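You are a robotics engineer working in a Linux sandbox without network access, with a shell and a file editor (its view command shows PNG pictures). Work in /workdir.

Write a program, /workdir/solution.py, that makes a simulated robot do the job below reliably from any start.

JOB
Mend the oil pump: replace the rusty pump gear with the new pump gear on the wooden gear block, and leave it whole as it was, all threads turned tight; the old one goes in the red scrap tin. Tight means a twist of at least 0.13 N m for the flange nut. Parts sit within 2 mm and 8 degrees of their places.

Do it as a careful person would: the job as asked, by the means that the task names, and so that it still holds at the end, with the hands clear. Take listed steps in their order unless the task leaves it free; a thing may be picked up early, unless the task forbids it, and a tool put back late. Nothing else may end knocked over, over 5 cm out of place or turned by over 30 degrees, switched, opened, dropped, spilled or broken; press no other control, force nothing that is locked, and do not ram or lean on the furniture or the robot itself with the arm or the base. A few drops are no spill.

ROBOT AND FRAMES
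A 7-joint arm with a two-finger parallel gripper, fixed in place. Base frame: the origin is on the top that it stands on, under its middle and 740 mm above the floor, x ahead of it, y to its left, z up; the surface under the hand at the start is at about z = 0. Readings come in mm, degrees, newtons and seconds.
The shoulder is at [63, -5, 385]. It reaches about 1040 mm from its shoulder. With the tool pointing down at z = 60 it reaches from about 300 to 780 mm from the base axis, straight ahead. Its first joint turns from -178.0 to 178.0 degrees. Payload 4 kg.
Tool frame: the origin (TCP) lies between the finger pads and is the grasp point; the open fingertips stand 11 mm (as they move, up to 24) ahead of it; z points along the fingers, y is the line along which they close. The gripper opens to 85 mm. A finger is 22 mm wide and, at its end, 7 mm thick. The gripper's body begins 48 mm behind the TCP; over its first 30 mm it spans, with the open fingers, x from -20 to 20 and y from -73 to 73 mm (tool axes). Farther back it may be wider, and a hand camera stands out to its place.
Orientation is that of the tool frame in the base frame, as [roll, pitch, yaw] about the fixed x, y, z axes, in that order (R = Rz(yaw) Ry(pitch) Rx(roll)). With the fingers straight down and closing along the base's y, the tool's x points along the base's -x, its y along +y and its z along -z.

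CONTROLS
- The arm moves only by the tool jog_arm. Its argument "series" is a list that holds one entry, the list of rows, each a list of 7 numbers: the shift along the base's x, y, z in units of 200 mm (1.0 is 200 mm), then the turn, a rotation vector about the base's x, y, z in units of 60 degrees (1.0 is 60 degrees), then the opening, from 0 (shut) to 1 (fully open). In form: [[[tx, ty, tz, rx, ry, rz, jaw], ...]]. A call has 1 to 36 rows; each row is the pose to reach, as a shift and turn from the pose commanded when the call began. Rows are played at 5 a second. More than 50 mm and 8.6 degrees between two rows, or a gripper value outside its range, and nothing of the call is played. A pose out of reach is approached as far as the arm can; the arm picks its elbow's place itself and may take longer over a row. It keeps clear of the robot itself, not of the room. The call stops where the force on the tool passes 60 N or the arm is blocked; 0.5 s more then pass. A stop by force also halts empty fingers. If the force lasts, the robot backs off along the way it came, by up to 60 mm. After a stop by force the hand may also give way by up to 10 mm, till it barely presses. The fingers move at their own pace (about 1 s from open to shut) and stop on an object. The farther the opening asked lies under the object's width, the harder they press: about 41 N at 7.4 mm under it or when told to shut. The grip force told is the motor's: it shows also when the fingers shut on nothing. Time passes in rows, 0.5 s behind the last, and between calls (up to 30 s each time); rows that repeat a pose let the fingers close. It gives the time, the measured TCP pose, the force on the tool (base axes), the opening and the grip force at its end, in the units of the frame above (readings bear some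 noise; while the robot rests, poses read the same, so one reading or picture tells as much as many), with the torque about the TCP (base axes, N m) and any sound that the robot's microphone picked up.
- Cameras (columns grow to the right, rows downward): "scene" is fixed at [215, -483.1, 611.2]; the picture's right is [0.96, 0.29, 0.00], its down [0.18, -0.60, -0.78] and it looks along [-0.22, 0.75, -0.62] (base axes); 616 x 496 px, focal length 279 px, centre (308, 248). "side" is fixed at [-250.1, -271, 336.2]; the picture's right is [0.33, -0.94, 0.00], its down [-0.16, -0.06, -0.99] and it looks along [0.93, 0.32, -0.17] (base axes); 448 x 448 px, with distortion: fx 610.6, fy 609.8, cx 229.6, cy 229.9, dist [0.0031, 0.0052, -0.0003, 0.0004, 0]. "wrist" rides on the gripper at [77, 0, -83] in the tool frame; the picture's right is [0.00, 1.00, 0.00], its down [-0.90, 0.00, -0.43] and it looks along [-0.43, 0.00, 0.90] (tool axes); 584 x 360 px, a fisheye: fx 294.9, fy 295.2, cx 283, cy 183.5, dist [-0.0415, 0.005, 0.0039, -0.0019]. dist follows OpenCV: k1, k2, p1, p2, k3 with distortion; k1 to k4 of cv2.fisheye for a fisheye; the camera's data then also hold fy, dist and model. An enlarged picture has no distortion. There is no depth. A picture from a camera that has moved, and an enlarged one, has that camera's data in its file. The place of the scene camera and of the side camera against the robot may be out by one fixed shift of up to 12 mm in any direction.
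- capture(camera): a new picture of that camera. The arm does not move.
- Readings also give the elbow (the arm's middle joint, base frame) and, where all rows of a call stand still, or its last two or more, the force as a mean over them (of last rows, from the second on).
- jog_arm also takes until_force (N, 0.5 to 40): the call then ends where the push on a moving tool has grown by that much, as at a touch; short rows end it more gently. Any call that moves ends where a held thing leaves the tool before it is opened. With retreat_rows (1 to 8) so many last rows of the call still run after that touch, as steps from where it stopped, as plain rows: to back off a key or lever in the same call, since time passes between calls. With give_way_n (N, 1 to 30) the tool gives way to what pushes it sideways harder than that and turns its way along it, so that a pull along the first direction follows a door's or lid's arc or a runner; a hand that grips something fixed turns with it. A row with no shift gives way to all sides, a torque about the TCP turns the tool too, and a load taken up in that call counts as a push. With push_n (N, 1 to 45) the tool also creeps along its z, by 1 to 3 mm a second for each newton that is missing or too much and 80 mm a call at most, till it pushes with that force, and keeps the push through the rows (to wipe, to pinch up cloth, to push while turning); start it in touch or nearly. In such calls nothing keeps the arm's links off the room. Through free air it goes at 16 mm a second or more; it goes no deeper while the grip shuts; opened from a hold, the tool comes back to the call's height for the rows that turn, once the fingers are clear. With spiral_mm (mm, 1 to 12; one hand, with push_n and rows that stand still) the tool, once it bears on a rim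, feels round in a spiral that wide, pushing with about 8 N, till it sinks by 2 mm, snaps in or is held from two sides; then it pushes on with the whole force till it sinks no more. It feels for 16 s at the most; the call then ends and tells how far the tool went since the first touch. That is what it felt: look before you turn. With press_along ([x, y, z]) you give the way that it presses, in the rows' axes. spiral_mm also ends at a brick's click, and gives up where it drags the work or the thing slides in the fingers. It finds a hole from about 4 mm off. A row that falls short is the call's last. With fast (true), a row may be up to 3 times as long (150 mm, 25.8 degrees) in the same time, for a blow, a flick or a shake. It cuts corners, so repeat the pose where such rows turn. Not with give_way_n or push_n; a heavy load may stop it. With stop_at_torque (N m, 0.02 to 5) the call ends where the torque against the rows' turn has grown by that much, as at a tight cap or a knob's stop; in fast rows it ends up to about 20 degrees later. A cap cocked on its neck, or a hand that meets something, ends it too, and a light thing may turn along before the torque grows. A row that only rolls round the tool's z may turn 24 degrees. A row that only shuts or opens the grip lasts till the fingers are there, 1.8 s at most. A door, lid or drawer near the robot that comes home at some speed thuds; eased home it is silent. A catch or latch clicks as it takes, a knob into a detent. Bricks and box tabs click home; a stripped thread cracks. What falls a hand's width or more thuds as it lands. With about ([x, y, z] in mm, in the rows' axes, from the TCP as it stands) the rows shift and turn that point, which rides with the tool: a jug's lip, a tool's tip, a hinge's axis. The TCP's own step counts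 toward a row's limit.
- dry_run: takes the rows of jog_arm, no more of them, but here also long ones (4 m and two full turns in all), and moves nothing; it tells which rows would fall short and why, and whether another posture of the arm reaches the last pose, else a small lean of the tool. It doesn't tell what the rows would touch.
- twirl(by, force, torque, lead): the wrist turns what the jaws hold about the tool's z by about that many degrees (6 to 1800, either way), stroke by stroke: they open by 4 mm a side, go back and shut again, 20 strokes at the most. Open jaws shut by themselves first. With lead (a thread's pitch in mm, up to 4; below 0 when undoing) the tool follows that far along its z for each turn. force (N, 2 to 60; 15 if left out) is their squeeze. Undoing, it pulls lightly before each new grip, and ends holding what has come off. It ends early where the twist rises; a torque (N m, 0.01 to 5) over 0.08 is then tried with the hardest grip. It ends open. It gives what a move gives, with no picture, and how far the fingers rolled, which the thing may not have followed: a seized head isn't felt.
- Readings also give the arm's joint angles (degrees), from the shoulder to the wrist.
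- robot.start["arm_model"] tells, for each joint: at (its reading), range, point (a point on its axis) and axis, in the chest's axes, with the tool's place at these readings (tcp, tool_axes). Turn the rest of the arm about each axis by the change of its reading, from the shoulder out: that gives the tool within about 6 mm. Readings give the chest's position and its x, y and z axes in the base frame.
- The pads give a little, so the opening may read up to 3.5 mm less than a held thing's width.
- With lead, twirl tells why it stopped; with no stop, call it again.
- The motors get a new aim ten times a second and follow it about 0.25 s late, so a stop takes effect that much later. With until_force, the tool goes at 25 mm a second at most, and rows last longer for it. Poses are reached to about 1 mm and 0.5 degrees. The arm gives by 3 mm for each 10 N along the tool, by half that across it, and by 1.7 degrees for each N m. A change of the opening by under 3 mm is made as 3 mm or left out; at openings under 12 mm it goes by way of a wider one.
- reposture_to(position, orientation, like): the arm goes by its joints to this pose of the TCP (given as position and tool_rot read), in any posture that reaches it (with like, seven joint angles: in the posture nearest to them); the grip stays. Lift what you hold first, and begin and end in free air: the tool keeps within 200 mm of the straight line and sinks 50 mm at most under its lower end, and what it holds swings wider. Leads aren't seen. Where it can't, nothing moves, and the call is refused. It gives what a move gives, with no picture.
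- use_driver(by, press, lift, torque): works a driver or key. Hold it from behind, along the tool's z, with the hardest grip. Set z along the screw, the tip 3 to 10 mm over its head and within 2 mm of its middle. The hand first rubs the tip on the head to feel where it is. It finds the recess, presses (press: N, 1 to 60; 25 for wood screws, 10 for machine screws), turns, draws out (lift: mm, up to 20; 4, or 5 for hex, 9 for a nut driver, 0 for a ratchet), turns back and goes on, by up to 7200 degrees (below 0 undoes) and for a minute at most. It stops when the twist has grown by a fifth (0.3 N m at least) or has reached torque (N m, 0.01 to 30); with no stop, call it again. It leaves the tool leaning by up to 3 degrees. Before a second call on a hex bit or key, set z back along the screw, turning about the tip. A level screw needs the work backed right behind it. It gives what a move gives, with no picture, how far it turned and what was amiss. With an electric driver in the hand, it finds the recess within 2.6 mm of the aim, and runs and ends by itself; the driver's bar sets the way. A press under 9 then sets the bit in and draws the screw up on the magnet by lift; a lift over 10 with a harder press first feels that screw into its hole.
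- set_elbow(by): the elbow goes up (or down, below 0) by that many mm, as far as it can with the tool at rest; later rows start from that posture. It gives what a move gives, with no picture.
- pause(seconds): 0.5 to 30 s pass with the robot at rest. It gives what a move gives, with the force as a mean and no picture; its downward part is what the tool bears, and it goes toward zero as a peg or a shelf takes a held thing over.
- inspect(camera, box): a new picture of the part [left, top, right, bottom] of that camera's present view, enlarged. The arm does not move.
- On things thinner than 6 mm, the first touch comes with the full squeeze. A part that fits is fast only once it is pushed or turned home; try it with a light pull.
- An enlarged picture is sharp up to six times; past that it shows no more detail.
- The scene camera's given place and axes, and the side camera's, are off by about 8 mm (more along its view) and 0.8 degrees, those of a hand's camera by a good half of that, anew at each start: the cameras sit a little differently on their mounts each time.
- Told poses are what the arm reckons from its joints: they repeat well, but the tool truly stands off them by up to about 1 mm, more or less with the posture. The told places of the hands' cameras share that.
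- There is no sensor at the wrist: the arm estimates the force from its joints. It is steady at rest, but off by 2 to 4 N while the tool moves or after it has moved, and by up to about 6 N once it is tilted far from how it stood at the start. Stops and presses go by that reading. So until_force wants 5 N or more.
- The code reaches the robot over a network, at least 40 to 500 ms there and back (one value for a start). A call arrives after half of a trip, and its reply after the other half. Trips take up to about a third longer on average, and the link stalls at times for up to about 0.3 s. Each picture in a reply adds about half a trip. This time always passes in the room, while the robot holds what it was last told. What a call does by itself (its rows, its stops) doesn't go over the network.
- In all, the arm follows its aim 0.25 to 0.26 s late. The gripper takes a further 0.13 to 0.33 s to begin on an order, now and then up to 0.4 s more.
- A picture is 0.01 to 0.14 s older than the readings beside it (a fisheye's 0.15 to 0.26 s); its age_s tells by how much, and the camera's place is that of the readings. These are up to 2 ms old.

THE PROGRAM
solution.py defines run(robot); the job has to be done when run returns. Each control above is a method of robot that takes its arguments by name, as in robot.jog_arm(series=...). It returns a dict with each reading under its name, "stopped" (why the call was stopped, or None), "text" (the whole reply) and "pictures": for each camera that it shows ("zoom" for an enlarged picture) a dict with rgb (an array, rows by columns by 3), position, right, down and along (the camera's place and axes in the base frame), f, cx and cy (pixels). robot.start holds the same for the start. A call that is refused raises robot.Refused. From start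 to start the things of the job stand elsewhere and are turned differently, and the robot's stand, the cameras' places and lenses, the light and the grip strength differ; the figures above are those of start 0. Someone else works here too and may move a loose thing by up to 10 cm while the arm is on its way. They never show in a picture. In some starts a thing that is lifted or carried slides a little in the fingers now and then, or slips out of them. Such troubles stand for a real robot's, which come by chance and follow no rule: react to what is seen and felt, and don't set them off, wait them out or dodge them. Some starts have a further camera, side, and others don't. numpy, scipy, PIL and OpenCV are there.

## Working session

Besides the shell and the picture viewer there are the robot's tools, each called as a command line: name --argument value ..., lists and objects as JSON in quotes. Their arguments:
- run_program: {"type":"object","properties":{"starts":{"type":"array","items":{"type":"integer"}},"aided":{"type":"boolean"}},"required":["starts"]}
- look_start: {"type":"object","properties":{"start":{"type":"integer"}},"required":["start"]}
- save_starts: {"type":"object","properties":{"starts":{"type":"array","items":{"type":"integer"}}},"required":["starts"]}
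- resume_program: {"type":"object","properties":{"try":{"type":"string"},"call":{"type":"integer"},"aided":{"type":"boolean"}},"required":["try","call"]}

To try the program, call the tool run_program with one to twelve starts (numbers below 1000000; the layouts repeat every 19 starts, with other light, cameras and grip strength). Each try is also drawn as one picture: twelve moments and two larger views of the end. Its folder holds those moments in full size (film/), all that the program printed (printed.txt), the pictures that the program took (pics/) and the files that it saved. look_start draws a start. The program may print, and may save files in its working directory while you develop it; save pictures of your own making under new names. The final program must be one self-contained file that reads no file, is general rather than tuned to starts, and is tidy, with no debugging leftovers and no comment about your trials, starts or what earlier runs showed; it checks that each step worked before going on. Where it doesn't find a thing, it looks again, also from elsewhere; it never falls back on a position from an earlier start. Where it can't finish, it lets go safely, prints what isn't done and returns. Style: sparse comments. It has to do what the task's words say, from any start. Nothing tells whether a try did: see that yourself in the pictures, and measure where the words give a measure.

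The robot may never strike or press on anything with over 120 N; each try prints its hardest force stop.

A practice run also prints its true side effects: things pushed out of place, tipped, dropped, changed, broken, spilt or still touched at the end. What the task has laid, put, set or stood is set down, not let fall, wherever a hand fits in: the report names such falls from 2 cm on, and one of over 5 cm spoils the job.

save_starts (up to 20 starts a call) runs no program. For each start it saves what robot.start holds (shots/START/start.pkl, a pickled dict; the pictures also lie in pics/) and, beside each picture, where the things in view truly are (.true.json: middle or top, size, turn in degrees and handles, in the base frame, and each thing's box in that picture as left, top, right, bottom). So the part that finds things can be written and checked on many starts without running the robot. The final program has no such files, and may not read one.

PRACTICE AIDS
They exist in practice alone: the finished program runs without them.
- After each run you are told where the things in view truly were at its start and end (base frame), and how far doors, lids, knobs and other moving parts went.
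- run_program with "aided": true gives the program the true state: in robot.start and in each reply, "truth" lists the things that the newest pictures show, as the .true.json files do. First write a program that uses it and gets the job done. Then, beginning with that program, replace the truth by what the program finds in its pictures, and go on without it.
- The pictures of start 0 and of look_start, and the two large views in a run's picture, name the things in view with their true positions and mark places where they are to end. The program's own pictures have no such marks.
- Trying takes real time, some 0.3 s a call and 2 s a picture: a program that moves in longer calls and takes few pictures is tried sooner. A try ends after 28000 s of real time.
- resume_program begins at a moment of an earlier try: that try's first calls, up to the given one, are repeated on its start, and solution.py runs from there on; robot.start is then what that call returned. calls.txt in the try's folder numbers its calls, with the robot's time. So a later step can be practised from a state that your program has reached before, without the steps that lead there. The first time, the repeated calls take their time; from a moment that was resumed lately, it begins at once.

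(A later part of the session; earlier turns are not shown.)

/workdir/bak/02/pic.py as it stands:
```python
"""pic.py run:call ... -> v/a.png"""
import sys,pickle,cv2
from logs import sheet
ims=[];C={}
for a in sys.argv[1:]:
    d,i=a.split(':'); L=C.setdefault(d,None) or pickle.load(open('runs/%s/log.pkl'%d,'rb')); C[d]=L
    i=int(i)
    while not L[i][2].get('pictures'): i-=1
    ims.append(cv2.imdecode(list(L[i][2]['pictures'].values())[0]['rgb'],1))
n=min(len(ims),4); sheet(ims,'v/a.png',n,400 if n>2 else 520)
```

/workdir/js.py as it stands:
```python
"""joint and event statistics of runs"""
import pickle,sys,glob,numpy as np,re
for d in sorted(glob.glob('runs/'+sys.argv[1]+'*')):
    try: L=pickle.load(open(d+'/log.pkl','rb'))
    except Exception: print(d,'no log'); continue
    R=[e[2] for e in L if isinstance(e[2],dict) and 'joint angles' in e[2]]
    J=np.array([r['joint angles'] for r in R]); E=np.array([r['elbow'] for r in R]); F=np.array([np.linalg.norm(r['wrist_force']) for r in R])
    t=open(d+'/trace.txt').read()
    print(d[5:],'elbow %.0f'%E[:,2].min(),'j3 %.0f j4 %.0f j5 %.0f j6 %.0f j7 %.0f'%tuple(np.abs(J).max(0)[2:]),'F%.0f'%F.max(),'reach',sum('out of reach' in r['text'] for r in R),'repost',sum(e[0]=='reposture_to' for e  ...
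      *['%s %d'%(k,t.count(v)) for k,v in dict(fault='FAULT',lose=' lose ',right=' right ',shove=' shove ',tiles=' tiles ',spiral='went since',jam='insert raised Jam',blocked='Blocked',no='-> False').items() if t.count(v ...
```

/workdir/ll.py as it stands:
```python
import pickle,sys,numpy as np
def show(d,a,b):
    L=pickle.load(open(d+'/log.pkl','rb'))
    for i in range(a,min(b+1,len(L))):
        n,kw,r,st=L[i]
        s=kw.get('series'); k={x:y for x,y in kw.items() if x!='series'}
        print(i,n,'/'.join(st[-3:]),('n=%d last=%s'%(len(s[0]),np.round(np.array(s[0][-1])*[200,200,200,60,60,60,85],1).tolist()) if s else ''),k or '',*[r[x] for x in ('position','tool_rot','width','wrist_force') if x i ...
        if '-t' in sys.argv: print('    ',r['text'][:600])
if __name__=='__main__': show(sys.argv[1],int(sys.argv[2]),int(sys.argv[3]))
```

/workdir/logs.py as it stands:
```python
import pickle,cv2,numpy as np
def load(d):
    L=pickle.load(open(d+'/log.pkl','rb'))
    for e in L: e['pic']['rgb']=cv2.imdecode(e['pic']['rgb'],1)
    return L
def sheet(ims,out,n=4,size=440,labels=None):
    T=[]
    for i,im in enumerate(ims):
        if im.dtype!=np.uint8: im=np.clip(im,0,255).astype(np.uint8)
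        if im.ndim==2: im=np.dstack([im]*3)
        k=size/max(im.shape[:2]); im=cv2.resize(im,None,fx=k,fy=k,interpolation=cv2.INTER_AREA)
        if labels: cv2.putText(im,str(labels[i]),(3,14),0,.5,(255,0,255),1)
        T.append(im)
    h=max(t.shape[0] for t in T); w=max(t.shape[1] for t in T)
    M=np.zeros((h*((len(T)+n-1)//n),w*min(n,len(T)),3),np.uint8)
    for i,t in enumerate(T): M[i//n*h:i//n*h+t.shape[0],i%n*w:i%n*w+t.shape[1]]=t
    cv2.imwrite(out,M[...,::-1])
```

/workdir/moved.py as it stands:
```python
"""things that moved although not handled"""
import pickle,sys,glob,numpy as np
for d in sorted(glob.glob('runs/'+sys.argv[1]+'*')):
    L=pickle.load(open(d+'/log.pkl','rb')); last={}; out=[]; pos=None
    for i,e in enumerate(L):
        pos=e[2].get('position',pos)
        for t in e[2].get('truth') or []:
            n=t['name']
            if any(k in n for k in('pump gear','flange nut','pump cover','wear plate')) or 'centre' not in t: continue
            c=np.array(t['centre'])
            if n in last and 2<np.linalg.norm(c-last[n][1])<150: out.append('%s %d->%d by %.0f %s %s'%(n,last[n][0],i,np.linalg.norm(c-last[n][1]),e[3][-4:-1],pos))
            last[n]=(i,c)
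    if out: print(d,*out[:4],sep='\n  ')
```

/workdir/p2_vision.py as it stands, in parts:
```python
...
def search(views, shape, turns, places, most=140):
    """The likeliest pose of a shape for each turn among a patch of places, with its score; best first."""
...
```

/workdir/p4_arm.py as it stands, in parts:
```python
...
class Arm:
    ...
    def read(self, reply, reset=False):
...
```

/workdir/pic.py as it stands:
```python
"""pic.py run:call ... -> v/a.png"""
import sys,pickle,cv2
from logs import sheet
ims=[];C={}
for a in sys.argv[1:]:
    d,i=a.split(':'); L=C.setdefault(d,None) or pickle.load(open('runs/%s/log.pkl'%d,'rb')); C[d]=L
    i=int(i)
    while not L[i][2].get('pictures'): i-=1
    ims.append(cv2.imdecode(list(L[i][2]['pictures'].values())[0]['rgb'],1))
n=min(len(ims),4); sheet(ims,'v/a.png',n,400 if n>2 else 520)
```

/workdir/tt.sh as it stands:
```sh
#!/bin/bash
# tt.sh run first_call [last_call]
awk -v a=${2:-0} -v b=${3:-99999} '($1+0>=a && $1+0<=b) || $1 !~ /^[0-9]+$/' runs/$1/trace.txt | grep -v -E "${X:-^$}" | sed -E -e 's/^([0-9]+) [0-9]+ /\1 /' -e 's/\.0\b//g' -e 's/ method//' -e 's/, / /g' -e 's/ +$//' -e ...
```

run_program --starts '[61,67,68,70,71,72,73,74]' --aided true

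```text
start 61: the program ran to its end; ended at 1214 s after 519 calls; force stops 0; side effects: none; picture: runs/028_start61/film.png
truly, at the start (base frame, mm): pump gear middle [354.0, 558.0, 28.0], turned 17.0 degrees; brass wear plate middle [240.0, 530.0, 55.0], turned -90.0 degrees; pump cover middle [240.0, 530.0, 69.0], turned -90.0 degrees; flange nut middle [240.0, 586.0, 82.0], turned -90.0 degrees; flange nut middle [240.0, 474.0, 82.0], turned -90.0 degrees; scrap top [365.0, 428.0, 4.0], turned -91.0 degrees; wooden gear block middle [210.0, 360.0, 13.0], turned -90.0 degrees; distance sleeve middle [190.0, 240.0, 15.0], turned 20.0 degrees; black lock washer middle [275.0, 240.0, 19.0], turned 53.0 degrees; yellow-ringed gear middle [190.0, 155.0, 18.0], turned 9.0 degrees
truly, at the end (base frame, mm): pump gear middle [240.0, 512.0, 42.0], turned 38.0 degrees; brass wear plate middle [240.0, 530.0, 55.0], turned -90.0 degrees; pump cover middle [239.0, 530.0, 69.0], turned -90.0 degrees; flange nut middle [240.0, 586.0, 82.0], turned 28.0 degrees; flange nut middle [240.0, 474.0, 82.0], turned 77.0 degrees; rusty pump gear middle [365.0, 428.0, 32.0], turned -88.0 degrees; scrap top [365.0, 428.0, 4.0], turned -91.0 degrees; wooden gear block middle [210.0, 360.0, 13.0], turned -90.0 degrees; red scrap tin middle [365.0, 428.0, 18.0], turned -91.0 degrees; black lock washer middle [275.0, 240.0, 19.0], turned 53.0 degrees; distance sleeve middle [190.0, 240.0, 15.0], turned 20.0 degrees; oil pump leaflet middle [537.0, 470.0, 133.0], turned -93.0 degrees; ribbed wooden rest middle [275.0, 740.0, 8.0], turned -90.0 degrees; needle bearing middle [275.0, 155.0, 22.0], turned -79.0 degrees; yellow-ringed gear middle [190.0, 155.0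, 18.0], turned 9.0 degrees; left gear board middle [275.0, 155.0, 9.0], turned -90.0 degrees
The pump is mended.

start 67: the program ran to its end; ended at 1335 s after 469 calls; force stops 0; side effects: none; picture: runs/028_start67/film.png
truly, at the start (base frame, mm): pump gear middle [189.0, 318.0, 28.0], turned 25.0 degrees; brass wear plate middle [92.0, 361.0, 55.0], turned 45.0 degrees; pump cover middle [92.0, 361.0, 69.0], turned 45.0 degrees; flange nut middle [52.0, 321.0, 82.0], turned 45.0 degrees; flange nut middle [131.0, 400.0, 82.0], turned 45.0 degrees; scrap top [124.0, 549.0, 4.0], turned 36.0 degrees; red scrap tin middle [124.0, 549.0, 18.0], turned 36.0 degrees; oil pump leaflet middle [-74.0, 622.0, 133.0], turned 51.0 degrees; wooden gear block middle [233.0, 460.0, 13.0], turned 45.0 degrees; black lock washer middle [272.0, 590.0, 19.0], turned -172.0 degrees; distance sleeve middle [332.0, 530.0, 15.0], turned 155.0 degrees; needle bearing middle [332.0, 651.0, 22.0], turned 56.0 degrees; red-ringed gear middle [272.0, 711.0, 22.0], turned 67.0 degrees; ribbed wooden rest middle [-81.0, 237.0, 8.0], turned 45.0 degrees; left gear board middle [332.0, 651.0, 9.0], turned 45.0 degrees; yellow-ringed gear middle [392.0, 591.0, 18.0], turned 144.0 degrees
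truly, at the end (base frame, mm): pump gear middle [105.0, 373.0, 42.0], turned 28.0 degrees; brass wear plate middle [92.0, 360.0, 55.0], turned 45.0 degrees; pump cover middle [92.0, 360.0, 69.0], turned 45.0 degrees; flange nut middle [52.0, 321.0, 82.0], turned -158.0 degrees; flange nut middle [131.0, 400.0, 82.0], turned -89.0 degrees; rusty pump gear middle [122.0, 550.0, 32.0], turned 63.0 degrees; scrap top [124.0, 549.0, 4.0], turned 36.0 degrees; ribbed wooden rest middle [-81.0, 237.0, 8.0], turned 45.0 degrees; wooden gear block middle [236.0, 460.0, 13.0], turned 44.0 degrees; red scrap tin middle [124.0, 549.0, 18.0], turned 36.0 degrees; oil pump leaflet middle [-74.0, 622.0, 133.0], turned 51.0 degrees; black lock washer middle [272.0, 590.0, 19.0], turned -172.0 degrees; distance sleeve middle [332.0, 530.0, 15.0], turned 155.0 degrees
Stopped: a nut would not tighten. Not done: tightening the second nut.

start 68: the program ran to its end; ended at 961 s after 382 calls; force stops 0; side effects: none; picture: runs/028_start68/film.png
truly, at the start (base frame, mm): pump gear middle [407.0, 74.0, 28.0], turned -60.0 degrees; brass wear plate middle [270.0, 190.0, 55.0], turned 0.0 degrees; pump cover middle [270.0, 190.0, 69.0], turned 0.0 degrees; flange nut middle [214.0, 190.0, 82.0], turned 0.0 degrees; flange nut middle [326.0, 190.0, 82.0], turned 0.0 degrees; scrap top [435.0, 290.0, 4.0], turned 0.0 degrees; oil pump leaflet middle [371.0, 490.0, 133.0], turned -7.0 degrees; red scrap tin middle [435.0, 290.0, 18.0], turned 0.0 degrees; black lock washer middle [560.0, 225.0, 19.0], turned 143.0 degrees; wooden gear block middle [440.0, 160.0, 13.0], turned 0.0 degrees; red-ringed gear middle [645.0, 310.0, 22.0], turned 22.0 degrees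; needle bearing middle [645.0, 225.0, 22.0], turned 11.0 degrees; distance sleeve middle [560.0, 140.0, 15.0], turned 110.0 degrees; left gear board middle [645.0, 225.0, 9.0], turned 0.0 degrees; yellow-ringed gear middle [645.0, 140.0, 18.0], turned 99.0 degrees; mainshaft nut middle [730.0, 310.0, 16.0], turned 0.0 degrees
truly, at the end (base frame, mm): pump gear middle [288.0, 190.0, 42.0], turned -53.0 degrees; brass wear plate middle [270.0, 190.0, 55.0], turned 0.0 degrees; pump cover middle [270.0, 190.0, 69.0], turned 0.0 degrees; flange nut middle [214.0, 190.0, 82.0], turned 152.0 degrees; flange nut middle [326.0, 190.0, 82.0], turned 160.0 degrees; rusty pump gear middle [435.0, 290.0, 32.0], turned 16.0 degrees; scrap top [435.0, 290.0, 4.0], turned 0.0 degrees; ribbed wooden rest middle [60.0, 225.0, 8.0], turned 0.0 degrees; wooden gear block middle [440.0, 160.0, 13.0], turned 0.0 degrees; red scrap tin middle [435.0, 290.0, 18.0], turned 0.0 degrees; oil pump leaflet middle [371.0, 490.0, 133.0], turned -7.0 degrees; black lock washer middle [560.0, 225.0, 19.0], turned 143.0 degrees; distance sleeve middle [560.0, 140.0, 15.0], turned 110.0 degrees
The pump is mended.

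start 70: the program ran to its end; ended at 919 s after 384 calls; force stops 0; side effects: none; picture: runs/028_start70/film.png
truly, at the start (base frame, mm): pump gear middle [133.0, 506.0, 28.0], turned 117.0 degrees; brass wear plate middle [240.0, 630.0, 55.0], turned -90.0 degrees; pump cover middle [240.0, 630.0, 69.0], turned -90.0 degrees; flange nut middle [240.0, 686.0, 82.0], turned -90.0 degrees; flange nut middle [240.0, 574.0, 82.0], turned -90.0 degrees; scrap top [373.0, 466.0, 4.0], turned -97.0 degrees; black lock washer middle [275.0, 340.0, 19.0], turned 53.0 degrees; distance sleeve middle [190.0, 340.0, 15.0], turned 20.0 degrees; wooden gear block middle [210.0, 460.0, 13.0], turned -90.0 degrees; needle bearing middle [275.0, 255.0, 22.0], turned -79.0 degrees; yellow-ringed gear middle [190.0, 255.0, 18.0], turned 9.0 degrees; red scrap tin middle [373.0, 466.0, 18.0], turned -97.0 degrees; left gear board middle [275.0, 255.0, 9.0], turned -90.0 degrees; red-ringed gear middle [360.0, 255.0, 22.0], turned -68.0 degrees; grooved shift sleeve middle [275.0, 170.0, 21.0], turned -35.0 degrees; brass synchro ring middle [190.0, 170.0, 20.0], turned -57.0 degrees
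truly, at the end (base frame, mm): pump gear middle [240.0, 612.0, 42.0], turned 144.0 degrees; brass wear plate middle [240.0, 629.0, 55.0], turned -90.0 degrees; pump cover middle [240.0, 631.0, 69.0], turned -90.0 degrees; flange nut middle [240.0, 686.0, 82.0], turned 64.0 degrees; flange nut middle [240.0, 574.0, 82.0], turned -97.0 degrees; rusty pump gear middle [374.0, 465.0, 32.0], turned -90.0 degrees; scrap top [373.0, 466.0, 4.0], turned -97.0 degrees; wooden gear block middle [210.0, 460.0, 13.0], turned -90.0 degrees; red scrap tin middle [373.0, 466.0, 18.0], turned -97.0 degrees; black lock washer middle [275.0, 340.0, 19.0], turned 53.0 degrees; distance sleeve middle [190.0, 340.0, 15.0], turned 20.0 degrees; oil pump leaflet middle [557.0, 554.0, 133.0], turned -91.0 degrees; ribbed wooden rest middle [275.0, 840.0, 8.0], turned -90.0 degrees; needle bearing middle [275.0, 255.0, 22.0], turned -79.0 degrees; yellow-ringed gear middle [190.0, 255.0, 18.0], turned 9.0 degrees; left gear board middle [275.0, 255.0, 9.0], turned -90.0 degrees
The pump is mended.

start 71: the program ran to its end; ended at 736 s after 326 calls; force stops 0; side effects: none; picture: runs/028_start71/film.png
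truly, at the start (base frame, mm): pump gear middle [635.0, -333.0, 28.0], turned 73.0 degrees; brass wear plate middle [630.0, -240.0, 55.0], turned 180.0 degrees; pump cover middle [630.0, -240.0, 69.0], turned -180.0 degrees; flange nut middle [686.0, -240.0, 82.0], turned -180.0 degrees; flange nut middle [574.0, -240.0, 82.0], turned -180.0 degrees; scrap top [480.0, -357.0, 4.0], turned -179.0 degrees; wooden gear block middle [460.0, -210.0, 13.0], turned 180.0 degrees; red scrap tin middle [480.0, -357.0, 18.0], turned -179.0 degrees; black lock washer middle [340.0, -275.0, 19.0], turned -37.0 degrees; distance sleeve middle [340.0, -190.0, 15.0], turned -70.0 degrees; needle bearing middle [255.0, -275.0, 22.0], turned -169.0 degrees; yellow-ringed gear middle [255.0, -190.0, 18.0], turned -81.0 degrees; oil pump leaflet middle [572.0, -544.0, 133.0], turned -178.0 degrees; left gear board middle [255.0, -275.0, 9.0], turned 180.0 degrees; red-ringed gear middle [255.0, -360.0, 22.0], turned -158.0 degrees; grooved shift sleeve middle [170.0, -275.0, 21.0], turned -125.0 degrees
truly, at the end (base frame, mm): pump gear middle [648.0, -240.0, 42.0], turned 178.0 degrees; pump gear middle [635.0, -333.0, 28.0], turned 73.0 degrees; brass wear plate middle [421.0, -100.0, 3.0], turned -180.0 degrees; pump cover middle [601.0, -60.0, 11.0], turned 180.0 degrees; flange nut middle [680.0, -120.0, 6.0], turned 0.0 degrees; flange nut middle [520.0, -120.0, 6.0], turned 1.0 degrees; rusty pump gear middle [786.0, 91.0, 20.0], turned 67.0 degrees; scrap top [480.0, -357.0, 4.0], turned -179.0 degrees; black lock washer middle [340.0, -275.0, 19.0], turned -37.0 degrees; red scrap tin middle [480.0, -357.0, 18.0], turned -179.0 degrees; red-ringed gear middle [255.0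, -360.0, 22.0], turned -158.0 degrees; needle bearing middle [255.0, -275.0, 22.0], turned -169.0 degrees; wooden gear block middle [460.0, -210.0, 13.0], turned 180.0 degrees; distance sleeve middle [340.0, -190.0, 15.0], turned -70.0 degrees; left gear board middle [255.0, -275.0, 9.0], turned 180.0 degrees; oil pump leaflet middle [572.0, -544.0, 133.0], turned -178.0 degrees
Stopped: the rusty gear was not found. Not done: scrapping the rusty gear, fitting the new gear, fitting the wear plate, fitting the cover, tightening the first nut, tightening the second nut.

start 72: the program ran to its end; ended at 935 s after 382 calls; force stops 0; side effects: none; picture: runs/028_start72/film.png
truly, at the start (base frame, mm): pump gear middle [122.0, 363.0, 22.0], turned -128.0 degrees; brass wear plate middle [240.0, 530.0, 55.0], turned -90.0 degrees; pump cover middle [240.0, 530.0, 69.0], turned -90.0 degrees; flange nut middle [240.0, 586.0, 82.0], turned -90.0 degrees; flange nut middle [240.0, 474.0, 82.0], turned -90.0 degrees; scrap top [322.0, 364.0, 4.0], turned -84.0 degrees; wooden gear block middle [216.0, 375.0, 13.0], turned -97.0 degrees; distance sleeve middle [190.0, 240.0, 15.0], turned 20.0 degrees
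truly, at the end (base frame, mm): pump gear middle [240.0, 512.0, 42.0], turned 36.0 degrees; brass wear plate middle [240.0, 530.0, 55.0], turned -90.0 degrees; pump cover middle [240.0, 531.0, 69.0], turned -90.0 degrees; flange nut middle [240.0, 586.0, 82.0], turned 62.0 degrees; flange nut middle [240.0, 474.0, 82.0], turned 58.0 degrees; rusty pump gear middle [322.0, 364.0, 32.0], turned -88.0 degrees; scrap top [322.0, 364.0, 4.0], turned -84.0 degrees; wooden gear block middle [216.0, 375.0, 13.0], turned -97.0 degrees; red scrap tin middle [322.0, 364.0, 18.0], turned -84.0 degrees; black lock washer middle [275.0, 240.0, 19.0], turned 53.0 degrees; distance sleeve middle [190.0, 240.0, 15.0], turned 20.0 degrees; ribbed wooden rest middle [275.0, 740.0, 8.0], turned -90.0 degrees; oil pump leaflet middle [549.0, 609.0, 133.0], turned -96.0 degrees; needle bearing middle [275.0, 155.0, 22.0], turned -79.0 degrees; yellow-ringed gear middle [190.0, 155.0, 18.0], turned 9.0 degrees; left gear board middle [275.0, 155.0, 9.0], turned -90.0 degrees
The pump is mended.

start 73: the program ran to its end; ended at 1613 s after 512 calls; force stops 0; side effects: none; picture: runs/028_start73/film.png
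truly, at the start (base frame, mm): pump gear middle [513.0, 380.0, 28.0], turned -155.0 degrees; brass wear plate middle [615.0, 276.0, 55.0], turned -135.0 degrees; pump cover middle [615.0, 276.0, 69.0], turned -135.0 degrees; flange nut middle [655.0, 315.0, 82.0], turned -135.0 degrees; flange nut middle [576.0, 236.0, 82.0], turned -135.0 degrees; scrap top [596.0, 83.0, 4.0], turned -171.0 degrees; wooden gear block middle [474.0, 177.0, 13.0], turned -135.0 degrees; distance sleeve middle [375.0, 106.0, 15.0], turned -25.0 degrees; red scrap tin middle [596.0, 83.0, 18.0], turned -171.0 degrees; black lock washer middle [435.0, 46.0, 19.0], turned 8.0 degrees; yellow-ringed gear middle [315.0, 46.0, 18.0], turned -36.0 degrees; needle bearing middle [375.0, -14.0, 22.0], turned -124.0 degrees; left gear board middle [375.0, -14.0, 9.0], turned -135.0 degrees; red-ringed gear middle [435.0, -74.0, 22.0], turned -113.0 degrees
truly, at the end (base frame, mm): pump gear middle [603.0, 263.0, 42.0], turned 27.0 degrees; brass wear plate middle [615.0, 275.0, 55.0], turned -135.0 degrees; pump cover middle [616.0, 276.0, 69.0], turned -135.0 degrees; flange nut middle [655.0, 315.0, 82.0], turned 39.0 degrees; flange nut middle [576.0, 236.0, 82.0], turned 23.0 degrees; rusty pump gear middle [596.0, 84.0, 32.0], turned -135.0 degrees; scrap top [596.0, 83.0, 4.0], turned -171.0 degrees; wooden gear block middle [474.0, 177.0, 13.0], turned -135.0 degrees; red scrap tin middle [596.0, 83.0, 18.0], turned -171.0 degrees; black lock washer middle [435.0, 46.0, 19.0], turned 8.0 degrees; distance sleeve middle [375.0, 106.0, 15.0], turned -25.0 degrees; ribbed wooden rest middle [789.0, 399.0, 8.0], turned -135.0 degrees; oil pump leaflet middle [903.0, 100.0, 133.0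], turned -134.0 degrees; needle bearing middle [375.0, -14.0, 22.0], turned -124.0 degrees; yellow-ringed gear middle [315.0, 46.0, 18.0], turned -36.0 degrees; left gear board middle [375.0, -14.0, 9.0], turned -135.0 degrees
The pump is mended.

start 74: the program ran to its end; ended at 715 s after 349 calls; force stops 0; side effects: none; picture: runs/028_start74/film.png
truly, at the start (base frame, mm): pump gear middle [372.0, 85.0, 28.0], turned 130.0 degrees; brass wear plate middle [270.0, 240.0, 55.0], turned 0.0 degrees; pump cover middle [270.0, 240.0, 69.0], turned 0.0 degrees; flange nut middle [214.0, 240.0, 82.0], turned 0.0 degrees; flange nut middle [326.0, 240.0, 82.0], turned 0.0 degrees; scrap top [414.0, 343.0, 4.0], turned -13.0 degrees; wooden gear block middle [440.0, 210.0, 13.0], turned 0.0 degrees; red scrap tin middle [414.0, 343.0, 18.0], turned -13.0 degrees; black lock washer middle [560.0, 275.0, 19.0], turned 143.0 degrees; distance sleeve middle [560.0, 190.0, 15.0], turned 110.0 degrees; needle bearing middle [645.0, 275.0, 22.0], turned 11.0 degrees; red-ringed gear middle [645.0, 360.0, 22.0], turned 22.0 degrees; yellow-ringed gear middle [645.0, 190.0, 18.0], turned 99.0 degrees; left gear board middle [645.0, 275.0, 9.0], turned 0.0 degrees; oil pump leaflet middle [280.0, 542.0, 133.0], turned -4.0 degrees; grooved shift sleeve middle [730.0, 275.0, 21.0], turned 55.0 degrees
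truly, at the end (base frame, mm): pump gear middle [288.0, 240.0, 42.0], turned 126.0 degrees; brass wear plate middle [271.0, 240.0, 55.0], turned 0.0 degrees; pump cover middle [270.0, 239.0, 69.0], turned 0.0 degrees; flange nut middle [214.0, 240.0, 82.0], turned 150.0 degrees; flange nut middle [326.0, 240.0, 82.0], turned 157.0 degrees; rusty pump gear middle [414.0, 344.0, 32.0], turned 15.0 degrees; scrap top [414.0, 343.0, 4.0], turned -13.0 degrees; ribbed wooden rest middle [60.0, 275.0, 8.0], turned 0.0 degrees; red scrap tin middle [414.0, 343.0, 18.0], turned -13.0 degrees; wooden gear block middle [440.0, 210.0, 13.0], turned 0.0 degrees; oil pump leaflet middle [281.0, 548.0, 133.0], turned -5.0 degrees; black lock washer middle [560.0, 275.0, 19.0], turned 143.0 degrees; distance sleeve middle [560.0, 190.0, 15.0], turned 110.0 degrees
The pump is mended.
```

```bash
cd /workdir; python js.py 028; python moved.py 028
```

```text
028_start61 elbow 408 j3 78 j4 136 j5 131 j6 104 j7 120 F10 reach 0 repost 1 fault 2 lose 4 right 7 tiles 5 spiral 2
028_start67 elbow 591 j3 78 j4 135 j5 72 j6 66 j7 176 F5 reach 0 repost 0 fault 2 lose 2 tiles 4
028_start68 elbow 616 j3 82 j4 145 j5 77 j6 79 j7 176 F9 reach 0 repost 0 fault 2 lose 2 tiles 3
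028_start70 elbow 453 j3 58 j4 107 j5 55 j6 92 j7 112 F7 reach 0 repost 0 fault 2 lose 2 right 1 tiles 2
028_start71 elbow 482 j3 68 j4 122 j5 70 j6 89 j7 139 F5 reach 0 repost 0 fault 2 lose 5 right 3 tiles 6
028_start72 elbow 391 j3 67 j4 121 j5 70 j6 78 j7 87 F8 reach 0 repost 0 right 1 tiles 3
028_start73 elbow 423 j3 68 j4 142 j5 70 j6 107 j7 164 F6 reach 0 repost 0 fault 2 lose 2 right 7 tiles 4
028_start74 elbow 625 j3 64 j4 138 j5 58 j6 78 j7 138 F7 reach 0 repost 0 tiles 3
runs/028_start67
  wooden gear block 272->273 by 3 ['start_nut', 'let_go', 'grip'] [132.7, 402.2, 122.0]
runs/028_start74
  oil pump leaflet 181->182 by 4 ['set_down', 'let_go', 'grip'] [240.6, 409.6, 20.6]
```

```bash
cd /workdir && X='guesses' W=190 bash tt.sh 028_start67 262 | head -70; echo; W=190 bash tt.sh 028_start70 325
```

```text
262  examine P(131.6 399.9 45 y32.7 l0) True P(131.3 399.7 85.1 y33.3 l2) true(131 400 91 y-146 l0) 0.72
263  choose_grip T(130.9 400.9 113.3 y63 l2) True w17 o32
265  confirm True P(131.5 399.6 85.1 y32 l2) true(131 400 91 y-146 l0) 0.68
268  insert P(131.5 400 85 y31.9 l0) 12 3
270  check_hold [-5 -0 36.7] lean 3.70 yaw 29.35 0.62 0.53 0.62
272  ! touch  [133.2 403.1 121.8] w16.8
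280  read_nut False P(131.5 400 78.8 y8.1 l0) true(182 498 6 y-77 l0) true(-38 391 6 y-135 l0) 0.12 0.17 0.17
280  transfer flange nut
280  hunt flange nut [131.5 400 78.8]
282  see_tin True P(121.8 549.5 0 y36 l0)
286  examine P(131.5 400 78.8 y8.1 l0) False P(131.5 400 78.8 y8.1 l0) true(182 498 6 y-77 l0) true(-38 391 6 y-135 l0) 0.26
301  tiles [131.5 400 78.8] 220.00
305  examine P(181.7 497.4 1.2 y42.7 l2) True P(181.3 497.7 0.5 y42.6 l0) true(182 498 6 y-77 l0) 0.65
306  choose_grip T(181.3 497.9 28.8 y133 l0) True w17 o32
308  confirm True P(181.2 497.9 0.5 y41.7 l0) true(182 498 6 y-77 l0) 0.66
311  insert P(131.5 400 85 y45.2 l0) 12 3
313  check_hold [-0 0 28.9] lean 0.19 yaw 89.93 0.67 0.66 0.66
315  ! touch  [131.1 400.3 114.4] w16.8
319  read_nut True P(131.5 400 85.3 y46.1 l0) true(131 400 91 y-75 l0) 0.72
351  ! twirl the twist at the wrist rose to the torque asked for  [131.5 400.2 102.3] w26.8 [('fingers rolled' 369) ('strokes' 6)]
355  read_nut True P(131.5 400 76.2 y30.4 l0) true(131 400 82 y-89 l0) 0.63
355 do_up_nut flange nut
355  transfer flange nut
356  choose_grip T(-38.2 390.5 28.2 y75 l0) True w17 o32
358  confirm False P(-38.2 390.5 0 y45.5 l0) true(33 401 6 y-134 l0) 0.01
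358  hunt flange nut [-38.2 390.5 0]
362  examine P(-38.2 390.5 0 y45.5 l0) False P(-38.2 390.5 0 y45.5 l0) true(33 401 6 y-134 l0) true(131 400 82 y-89 l0) 0.15
377  tiles [-38.2 390.5 0] 220.00
381  examine P(32.5 399.9 1.9 y44.5 l3) True P(33.1 399.7 -0.4 y44.2 l4) true(33 401 6 y-134 l0) 0.66
382  choose_grip T(32.1 401.6 27.7 y134 l4) True w17 o32
384  confirm True P(33.2 400 -0.4 y44.2 l4) true(33 401 6 y-134 l0) 0.68
387  insert P(52.1 320.9 85 y41.6 l0) 12 3
389  check_hold [-0.6 -0 28.6] lean 0.29 yaw 89.49 0.72 0.70 0.70
391  ! touch  [51.4 322.8 120.6] w17.2
393  check_hold [-0.8 0 29] lean 1.33 yaw 89.30 0.70 0.71 0.71
395  ! touch  [51.8 321.6 113.4] w17.2
399  read_nut True P(52.1 320.9 84.1 y40.8 l0) true(52 321 91 y-138 l0) 0.73
428  ! twirl None  [52.3 320.7 102.4] w26.4 [('fingers rolled' 605) ('strokes' 6)]
432  read_nut True P(52.1 320.9 76.7 y23.5 l0) true(52 321 82 y-155 l0) 0.56
435  ! twirl None  [51.5 320.3 102.6] w27.2 [('fingers rolled' 851) ('strokes' 8)]
440  read_nut True P(52.1 320.9 76.4 y21.3 l0) true(52 321 82 y-157 l0) 0.64
443  ! twirl None  [52.5 320.7 102.9] w27.6 [('fingers rolled' 540) ('strokes' 6)]
447  read_nut True P(52.1 320.9 76.2 y23 l0) true(52 321 82 y-157 l0) 0.57
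450  ! twirl None  [52.6 321.3 102.5] w27.2 [('fingers rolled' 671) ('strokes' 7)]
455  read_nut True P(52.1 320.9 76.9 y21.7 l0) true(52 321 82 y-158 l0) 0.64
458  ! twirl None  [52.3 321.2 103.4] w27.2 [('fingers rolled' 475) ('strokes' 8)]
463  read_nut True P(52.1 320.9 76.3 y19.7 l0) true(52 321 82 y-158 l0) 0.65
466  ! twirl the twist at the wrist rose to the torque asked for  [52.8 320.7 104.2] w26.8 [('fingers rolled' 58) ('strokes' 3)]
468 do_up_nut raised Trouble('a nut would not tighten')

329  ! twirl the twist at the wrist rose to the torque asked for  [239.2 686.4 104.2] w26.4 [('fingers rolled' 361) ('strokes' 5)]
333  read_nut True P(239.3 686.1 76.1 y5.2 l0) true(240 686 82 y64 l0) 0.62
333 do_up_nut flange nut
333  transfer flange nut
334  choose_grip T(129.3 590.1 28.2 y81 l0) True w17 o32
336  confirm True P(128.5 589.7 -0 y-128.4 l0) true(129 590 6 y-69 l0) 0.66
339  insert P(239.3 574.1 85 y-139.1 l0) 12 3
341  check_hold [-0.1 -0.2 28.6] lean 0.07 yaw -149.70 0.69 0.71 0.71
343  ! touch  [239.8 574 113.5] w16.8
347  read_nut True P(239.3 574.1 84.9 y41.1 l0) true(240 574 91 y-79 l0) 0.72
379  ! twirl the twist at the wrist rose to the torque asked for  [239.8 574.8 103.5] w26.4 [('fingers rolled' 375) ('strokes' 5)]
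383  read_nut True P(239.3 574.1 75.9 y23.2 l0) true(240 574 82 y-97 l0) 0.64
```

```bash
cd /workdir && python - <<'E'
import pickle
L=pickle.load(open('runs/028_start67/log.pkl','rb'))
for i in (351,427,428,434,435,443,450,458,466):
    e=L[i]; r=e[2]; print(i,e[0],{k:v for k,v in e[1].items() if k!='series'},r['text'].split('\n')[0][:300] if 0 else '', {k:r[k] for k in ('time','stopped','tool_rot','width','grasp_force','torque','joint angles')})
print(L[428][2]['text'])
L=pickle.load(open('runs/028_start70/log.pkl','rb'))
print(L[379][2]['text'])
E
python ll.py runs/028_start67 420 436
```

```text
351 twirl {'by': 1080, 'lead': 1.5, 'torque': 0.3, 'force': 20}  {'time': 749.7, 'stopped': 'the twist at the wrist rose to the torque asked for', 'tool_rot': [180.0, -0.1, 106.1], 'width': 26.8, 'grasp_force': 0.0, 'torque': [0.12, -0.11, 0.11], 'joint angles': [61.9, 45.2, -25.8, 113.9, 38.9, 29.5, -9.7]}
427 jog_arm {'stop_at_torque': 0.4}  {'time': 894.4, 'stopped': None, 'tool_rot': [179.9, -0.2, 10.4], 'width': 16.8, 'grasp_force': 22.2, 'torque': [0.0, -0.08, 0.13], 'joint angles': [97.0, 36.8, 7.6, 130.7, -18.9, 13.5, -62.1]}
428 twirl {'by': 1080, 'lead': 1.5, 'torque': 0.3, 'force': 20}  {'time': 963.2, 'stopped': None, 'tool_rot': [179.9, 0.1, 57.2], 'width': 26.4, 'grasp_force': 0.0, 'torque': [-0.07, -0.17, 0.05], 'joint angles': [87.7, 37.6, -4.7, 130.3, 13.1, 12.7, -47.0]}
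434 jog_arm {'until_force': 7}  {'time': 973.6, 'stopped': None, 'tool_rot': [179.9, 0.0, 173.6], 'width': 30.4, 'grasp_force': 0.0, 'torque': [0.2, 0.03, 0.14], 'joint angles': [70.1, 41.4, -29.0, 129.8, 57.4, 22.3, 25.6]}
435 twirl {'by': 1080, 'lead': 1.5, 'torque': 0.3, 'force': 20}  {'time': 1044.2, 'stopped': None, 'tool_rot': [-180.0, 0.5, -135.0], 'width': 27.2, 'grasp_force': 0.0, 'torque': [-0.05, -0.17, 0.09], 'joint angles': [117.0, 41.3, 35.1, 132.0, -63.0, 24.8, -163.7]}
443 twirl {'by': 1080, 'lead': 1.5, 'torque': 0.3, 'force': 20}  {'time': 1128.9, 'stopped': None, 'tool_rot': [-179.8, -0.1, -7.5], 'width': 27.6, 'grasp_force': 0.0, 'torque': [-0.07, -0.03, 0.16], 'joint angles': [93.9, 37.2, 3.6, 130.9, -10.0, 12.0, -88.8]}
450 twirl {'by': 1080, 'lead': 1.5, 'torque': 0.3, 'force': 20}  {'time': 1207.0, 'stopped': None, 'tool_rot': [179.8, -0.3, -136.7], 'width': 27.2, 'grasp_force': 0.0, 'torque': [0.16, 0.32, 0.18], 'joint angles': [116.2, 41.4, 35.2, 131.5, -62.2, 26.0, -165.4]}
458 twirl {'by': 1080, 'lead': 1.5, 'torque': 0.3, 'force': 20}  {'time': 1288.8, 'stopped': None, 'tool_rot': [-179.8, 0.3, -120.9], 'width': 27.2, 'grasp_force': 0.1, 'torque': [-0.04, 0.13, 0.07], 'joint angles': [102.5, 37.6, 15.0, 131.1, -36.3, 14.9, -176.1]}
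466 twirl {'by': 1080, 'lead': 1.5, 'torque': 0.3, 'force': 20}  {'time': 1329.2, 'stopped': 'the twist at the wrist rose to the torque asked for', 'tool_rot': [-180.0, 0.1, 168.8], 'width': 26.8, 'grasp_force': 0.1, 'torque': [0.04, 0.07, 0.19], 'joint angles': [96.2, 37.0, 6.9, 130.8, -18.3, 13.1, 96.0]}
time: 963.2
position: [52.3, 320.7, 102.4]
tool_rot: [179.9, 0.1, 57.2]
wrist_force: [0.5, 0.2, -0.3]
mean force: [0.54, 0.24, -0.31]
torque: [-0.07, -0.17, 0.05]
width: 26.4
grasp_force: 0.0
joint angles: [87.7, 37.6, -4.7, 130.3, 13.1, 12.7, -47.0]
elbow: [75.9, 255.9, 717.9]
chest position: [0.0, -0.1, 384.6]
chest axes: [[1.0, 0.0, 0.0], [0.0, 1.0, 0.0], [0.0, 0.0, 1.0]]
fingers rolled: 605.0
strokes: 6
time: 912.6
position: [239.8, 574.8, 103.5]
tool_rot: [-179.9, -0.2, 51.5]
wrist_force: [1.2, 0.0, 1.5]
mean force: [1.08, -0.04, 1.52]
torque: [-0.09, 0.2, 0.12]
width: 26.4
grasp_force: 0.0
joint angles: [77.4, 57.8, 9.9, 71.2, -10.7, 51.7, -13.9]
elbow: [143.0, 347.2, 608.0]
chest position: [0.2, 0.0, 384.9]
chest axes: [[1.0, 0.0, 0.0], [0.0, 1.0, 0.0], [0.0, 0.0, 1.0]]
fingers rolled: 375.0
strokes: 5
stopped: the twist at the wrist rose to the torque asked for
420 jog_arm spin_nut/grip/play n=1 last=[0.0, 0.0, 0.0, 0.0, 0.0, 0.0, 0.0]  [52.4, 320.6, 107.5] [179.7, 0.0, -169.6] 16.8 [1.1, -1.6, 0.8]  
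421 jog_arm do_up_nut/spin_nut/play n=8 last=[0.0, 0.0, 0.0, -0.0, -0.0, -180.0, 0.0] {'stop_at_torque': 0.4} [52.4, 320.9, 106.9] [179.9, 0.2, 10.6] 16.8 [0.6, -0.1, 0.4]  
422 jog_arm do_up_nut/spin_nut/play n=10 last=[0.0, 0.0, -0.8, 0.0, 0.0, 180.0, 30.0]  [52.5, 320.9, 106.5] [-180.0, 0.0, -169.4] 30.4 [0.8, 0.2, 0.4]  
423 jog_arm spin_nut/grip/play n=1 last=[0.0, 0.0, 0.0, 0.0, 0.0, 0.0, 0.0]  [52.5, 320.8, 106.6] [-180.0, 0.0, -169.4] 16.8 [0.7, 0.0, 0.6]  
424 jog_arm do_up_nut/spin_nut/play n=8 last=[0.0, 0.0, 0.0, -0.0, -0.0, -180.0, 0.0] {'stop_at_torque': 0.4} [52.4, 320.6, 106.2] [-179.9, 0.0, 10.5] 16.8 [1.0, -0.2, -1.7]  
425 jog_arm do_up_nut/spin_nut/play n=10 last=[0.0, 0.0, -0.8, 0.0, 0.0, 180.0, 30.0]  [52.7, 321.0, 106.1] [179.9, 0.2, -169.6] 30.4 [1.3, -1.8, 0.7]  
426 jog_arm spin_nut/grip/play n=1 last=[0.0, 0.0, 0.0, 0.0, 0.0, 0.0, 0.0]  [52.7, 320.6, 106.2] [-180.0, 0.2, -169.6] 16.8 [1.4, -2.7, 0.9]  
427 jog_arm do_up_nut/spin_nut/play n=8 last=[0.0, 0.0, 0.0, -0.0, -0.0, -180.0, 0.0] {'stop_at_torque': 0.4} [51.8, 320.7, 105.4] [179.9, -0.2, 10.4] 16.8 [1.1, 0.1, 0.5]  
428 twirl run/run/do_up_nut  {'by': 1080, 'lead': 1.5, 'torque': 0.3, 'force': 20} [52.3, 320.7, 102.4] [179.9, 0.1, 57.2] 26.4 [0.5, 0.2, -0.3]  
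429 jog_arm let_go/grip/play n=1 last=[0.0, 0.0, 0.0, 0.0, 0.0, 0.0, 30.0]  [52.3, 320.7, 102.4] [179.9, 0.1, 57.2] 29.6 [0.5, 0.3, -0.3]  
430 jog_arm let_go/fly/play n=3 last=[-0.0, 0.1, 35.0, 0.0, 0.0, 0.0, 30.0]  [52.7, 320.9, 137.7] [179.9, 0.1, 57.2] 29.6 [2.1, 0.3, 0.2]  
431 jog_arm travel/fly/play n=2 last=[-0.3, 0.1, -2.5, 0.1, 0.0, 0.0, 85.0]  [52.5, 320.9, 134.2] [179.8, 0.2, 57.2] 85.2 [2.1, 0.4, 0.7]  
432 inspect read_nut/look/zoom  {'camera': 'wrist', 'box': [230, 157, 328, 255]}  
433 jog_arm travel/fly/play n=17 last=[-0.1, 0.0, -7.8, 0.0, 0.1, 116.3, 30.0]  [52.4, 321.2, 127.1] [179.8, 0.0, 173.2] 30.4 [1.2, -0.7, 0.4]  
434 jog_arm spin_nut/feel/play n=2 last=[-0.1, -0.1, -22.0, -0.1, 0.0, 0.1, 30.0] {'until_force': 7} [52.3, 321.1, 104.3] [179.9, 0.0, 173.6] 30.4 [1.4, -1.8, 0.1]  
435 twirl run/run/do_up_nut  {'by': 1080, 'lead': 1.5, 'torque': 0.3, 'force': 20} [51.5, 320.3, 102.6] [-180.0, 0.5, -135.0] 27.2 [-0.1, -0.7, 1.0]  
436 jog_arm let_go/grip/play n=1 last=[0.0, 0.0, 0.0, 0.0, 0.0, 0.0, 30.0]  [51.5, 320.4, 102.6] [-180.0, 0.5, -135.0] 30.4 [-0.1, -0.7, 1.1]  
```

```bash
cd /workdir && python - <<'E'
import pickle,glob,re,numpy as np
G=[]
for d in sorted(glob.glob('runs/0*')):
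    try: L=pickle.load(open(d+'/log.pkl','rb')); T=open(d+'/trace.txt').read().split('\n')
    except Exception: continue
    g=[e[2]['grasp_force'] for e in L if isinstance(e[2],dict) and e[2].get('grasp_force',0)>1]
    if g: G.append(round(np.median(g)))
    if d<'runs/018': continue
    for i,l in enumerate(T):
        m=re.search(r'^(\d+) \d+ +check_hold \[(\S+), (\S+), (\S+)\] lean (\S+) yaw (\S+) (.*)',l)
        if m:
            x,y,z,le=map(float,m.groups()[1:5]); sc=list(map(float,m[7].split()))
            if len(sc)>1 and sc[0]>sc[1]+0.04:
                nx=[t for t in T[i+1:i+3] if '!' in t][:1]
                print(d[5:],m[1],x,y,z,'l',le,sc,re.sub(r'.*!.*?\[','[',nx[0])[:22] if nx else '')
print(sorted(G))
E
python pic.py 028_start67:270 028_start67:313
```

```text
018_start11 275 0.2 0.1 31.0 l 0.56 [0.73, 0.24, 0.73] [269.8, 189.8, 88.8] w
018_start12 387 -1.1 0.0 25.1 l 5.9 [0.67, 0.62, 0.62] [318.9, 240.3, 84.0] w
020_start13 280 3.5 -0.1 20.6 l 0.07 [0.46, 0.32, 0.46] [239.6, 625.9, 94.3] w
020_start13 303 4.0 -0.2 20.9 l 4.38 [0.46, 0.29, 0.46] [238.8, 627.5, 94.8] w
020_start2 339 -1.2 0.3 37.8 l 5.85 [0.47, 0.33, 0.47] [600.0, 260.6, 99.4] w
020_start2 346 -1.8 0.1 32.1 l 18.69 [0.31, 0.12, 0.31] [598.0, 259.1, 79.1] w
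022_start53 277 0.8 -0.4 26.5 l 0.07 [0.8, 0.63, 0.8] [239.6, 529.7, 100.2] 
023_start50 254 0.1 -0.0 28.2 l 0.11 [0.69, 0.48, 0.69] [319.0, 239.7, 86.2] w
025_start53 299 -5.5 -0.3 38.3 l 4.42 [0.63, 0.52, 0.63] [241.8, 587.5, 124.5] 
025_start53 356 -6.9 -0.4 36.9 l 4.82 [0.64, 0.57, 0.64] [240.3, 589.4, 123.2] 
027_start64 320 0.9 -0.1 28.5 l 0.39 [0.76, 0.41, 0.76] [240.8, 628.3, 86.4] w
028_start61 328 -0.9 -0.2 36.4 l 5.42 [0.4, 0.28, 0.4] [239.4, 507.7, 99.0] w
028_start67 270 -5.0 -0.0 36.7 l 3.7 [0.62, 0.53, 0.62] [133.2, 403.1, 121.8] 
028_start68 288 -0.1 -0.0 28.7 l 0.43 [0.64, 0.59, 0.59] [325.5, 189.6, 114.1] 
[20, 20, 21, 21, 21, 22, 24, 25, 25, 25, 25, 25, 26, 26, 26, 26, 26, 27, 27, 27, 27, 28, 28, 28, 29, 29, 30, 30, 32, 33, 34, 34, 34, 34, 35, 35, 35, 35, 35, 36, 37, 37, 37, 37, 38, 38, 39, 39, 40, 40, 40, 40, 40, 41, 41, 42, 42, 42, 42, 42, 42, 43, 44, 45, 45]
```

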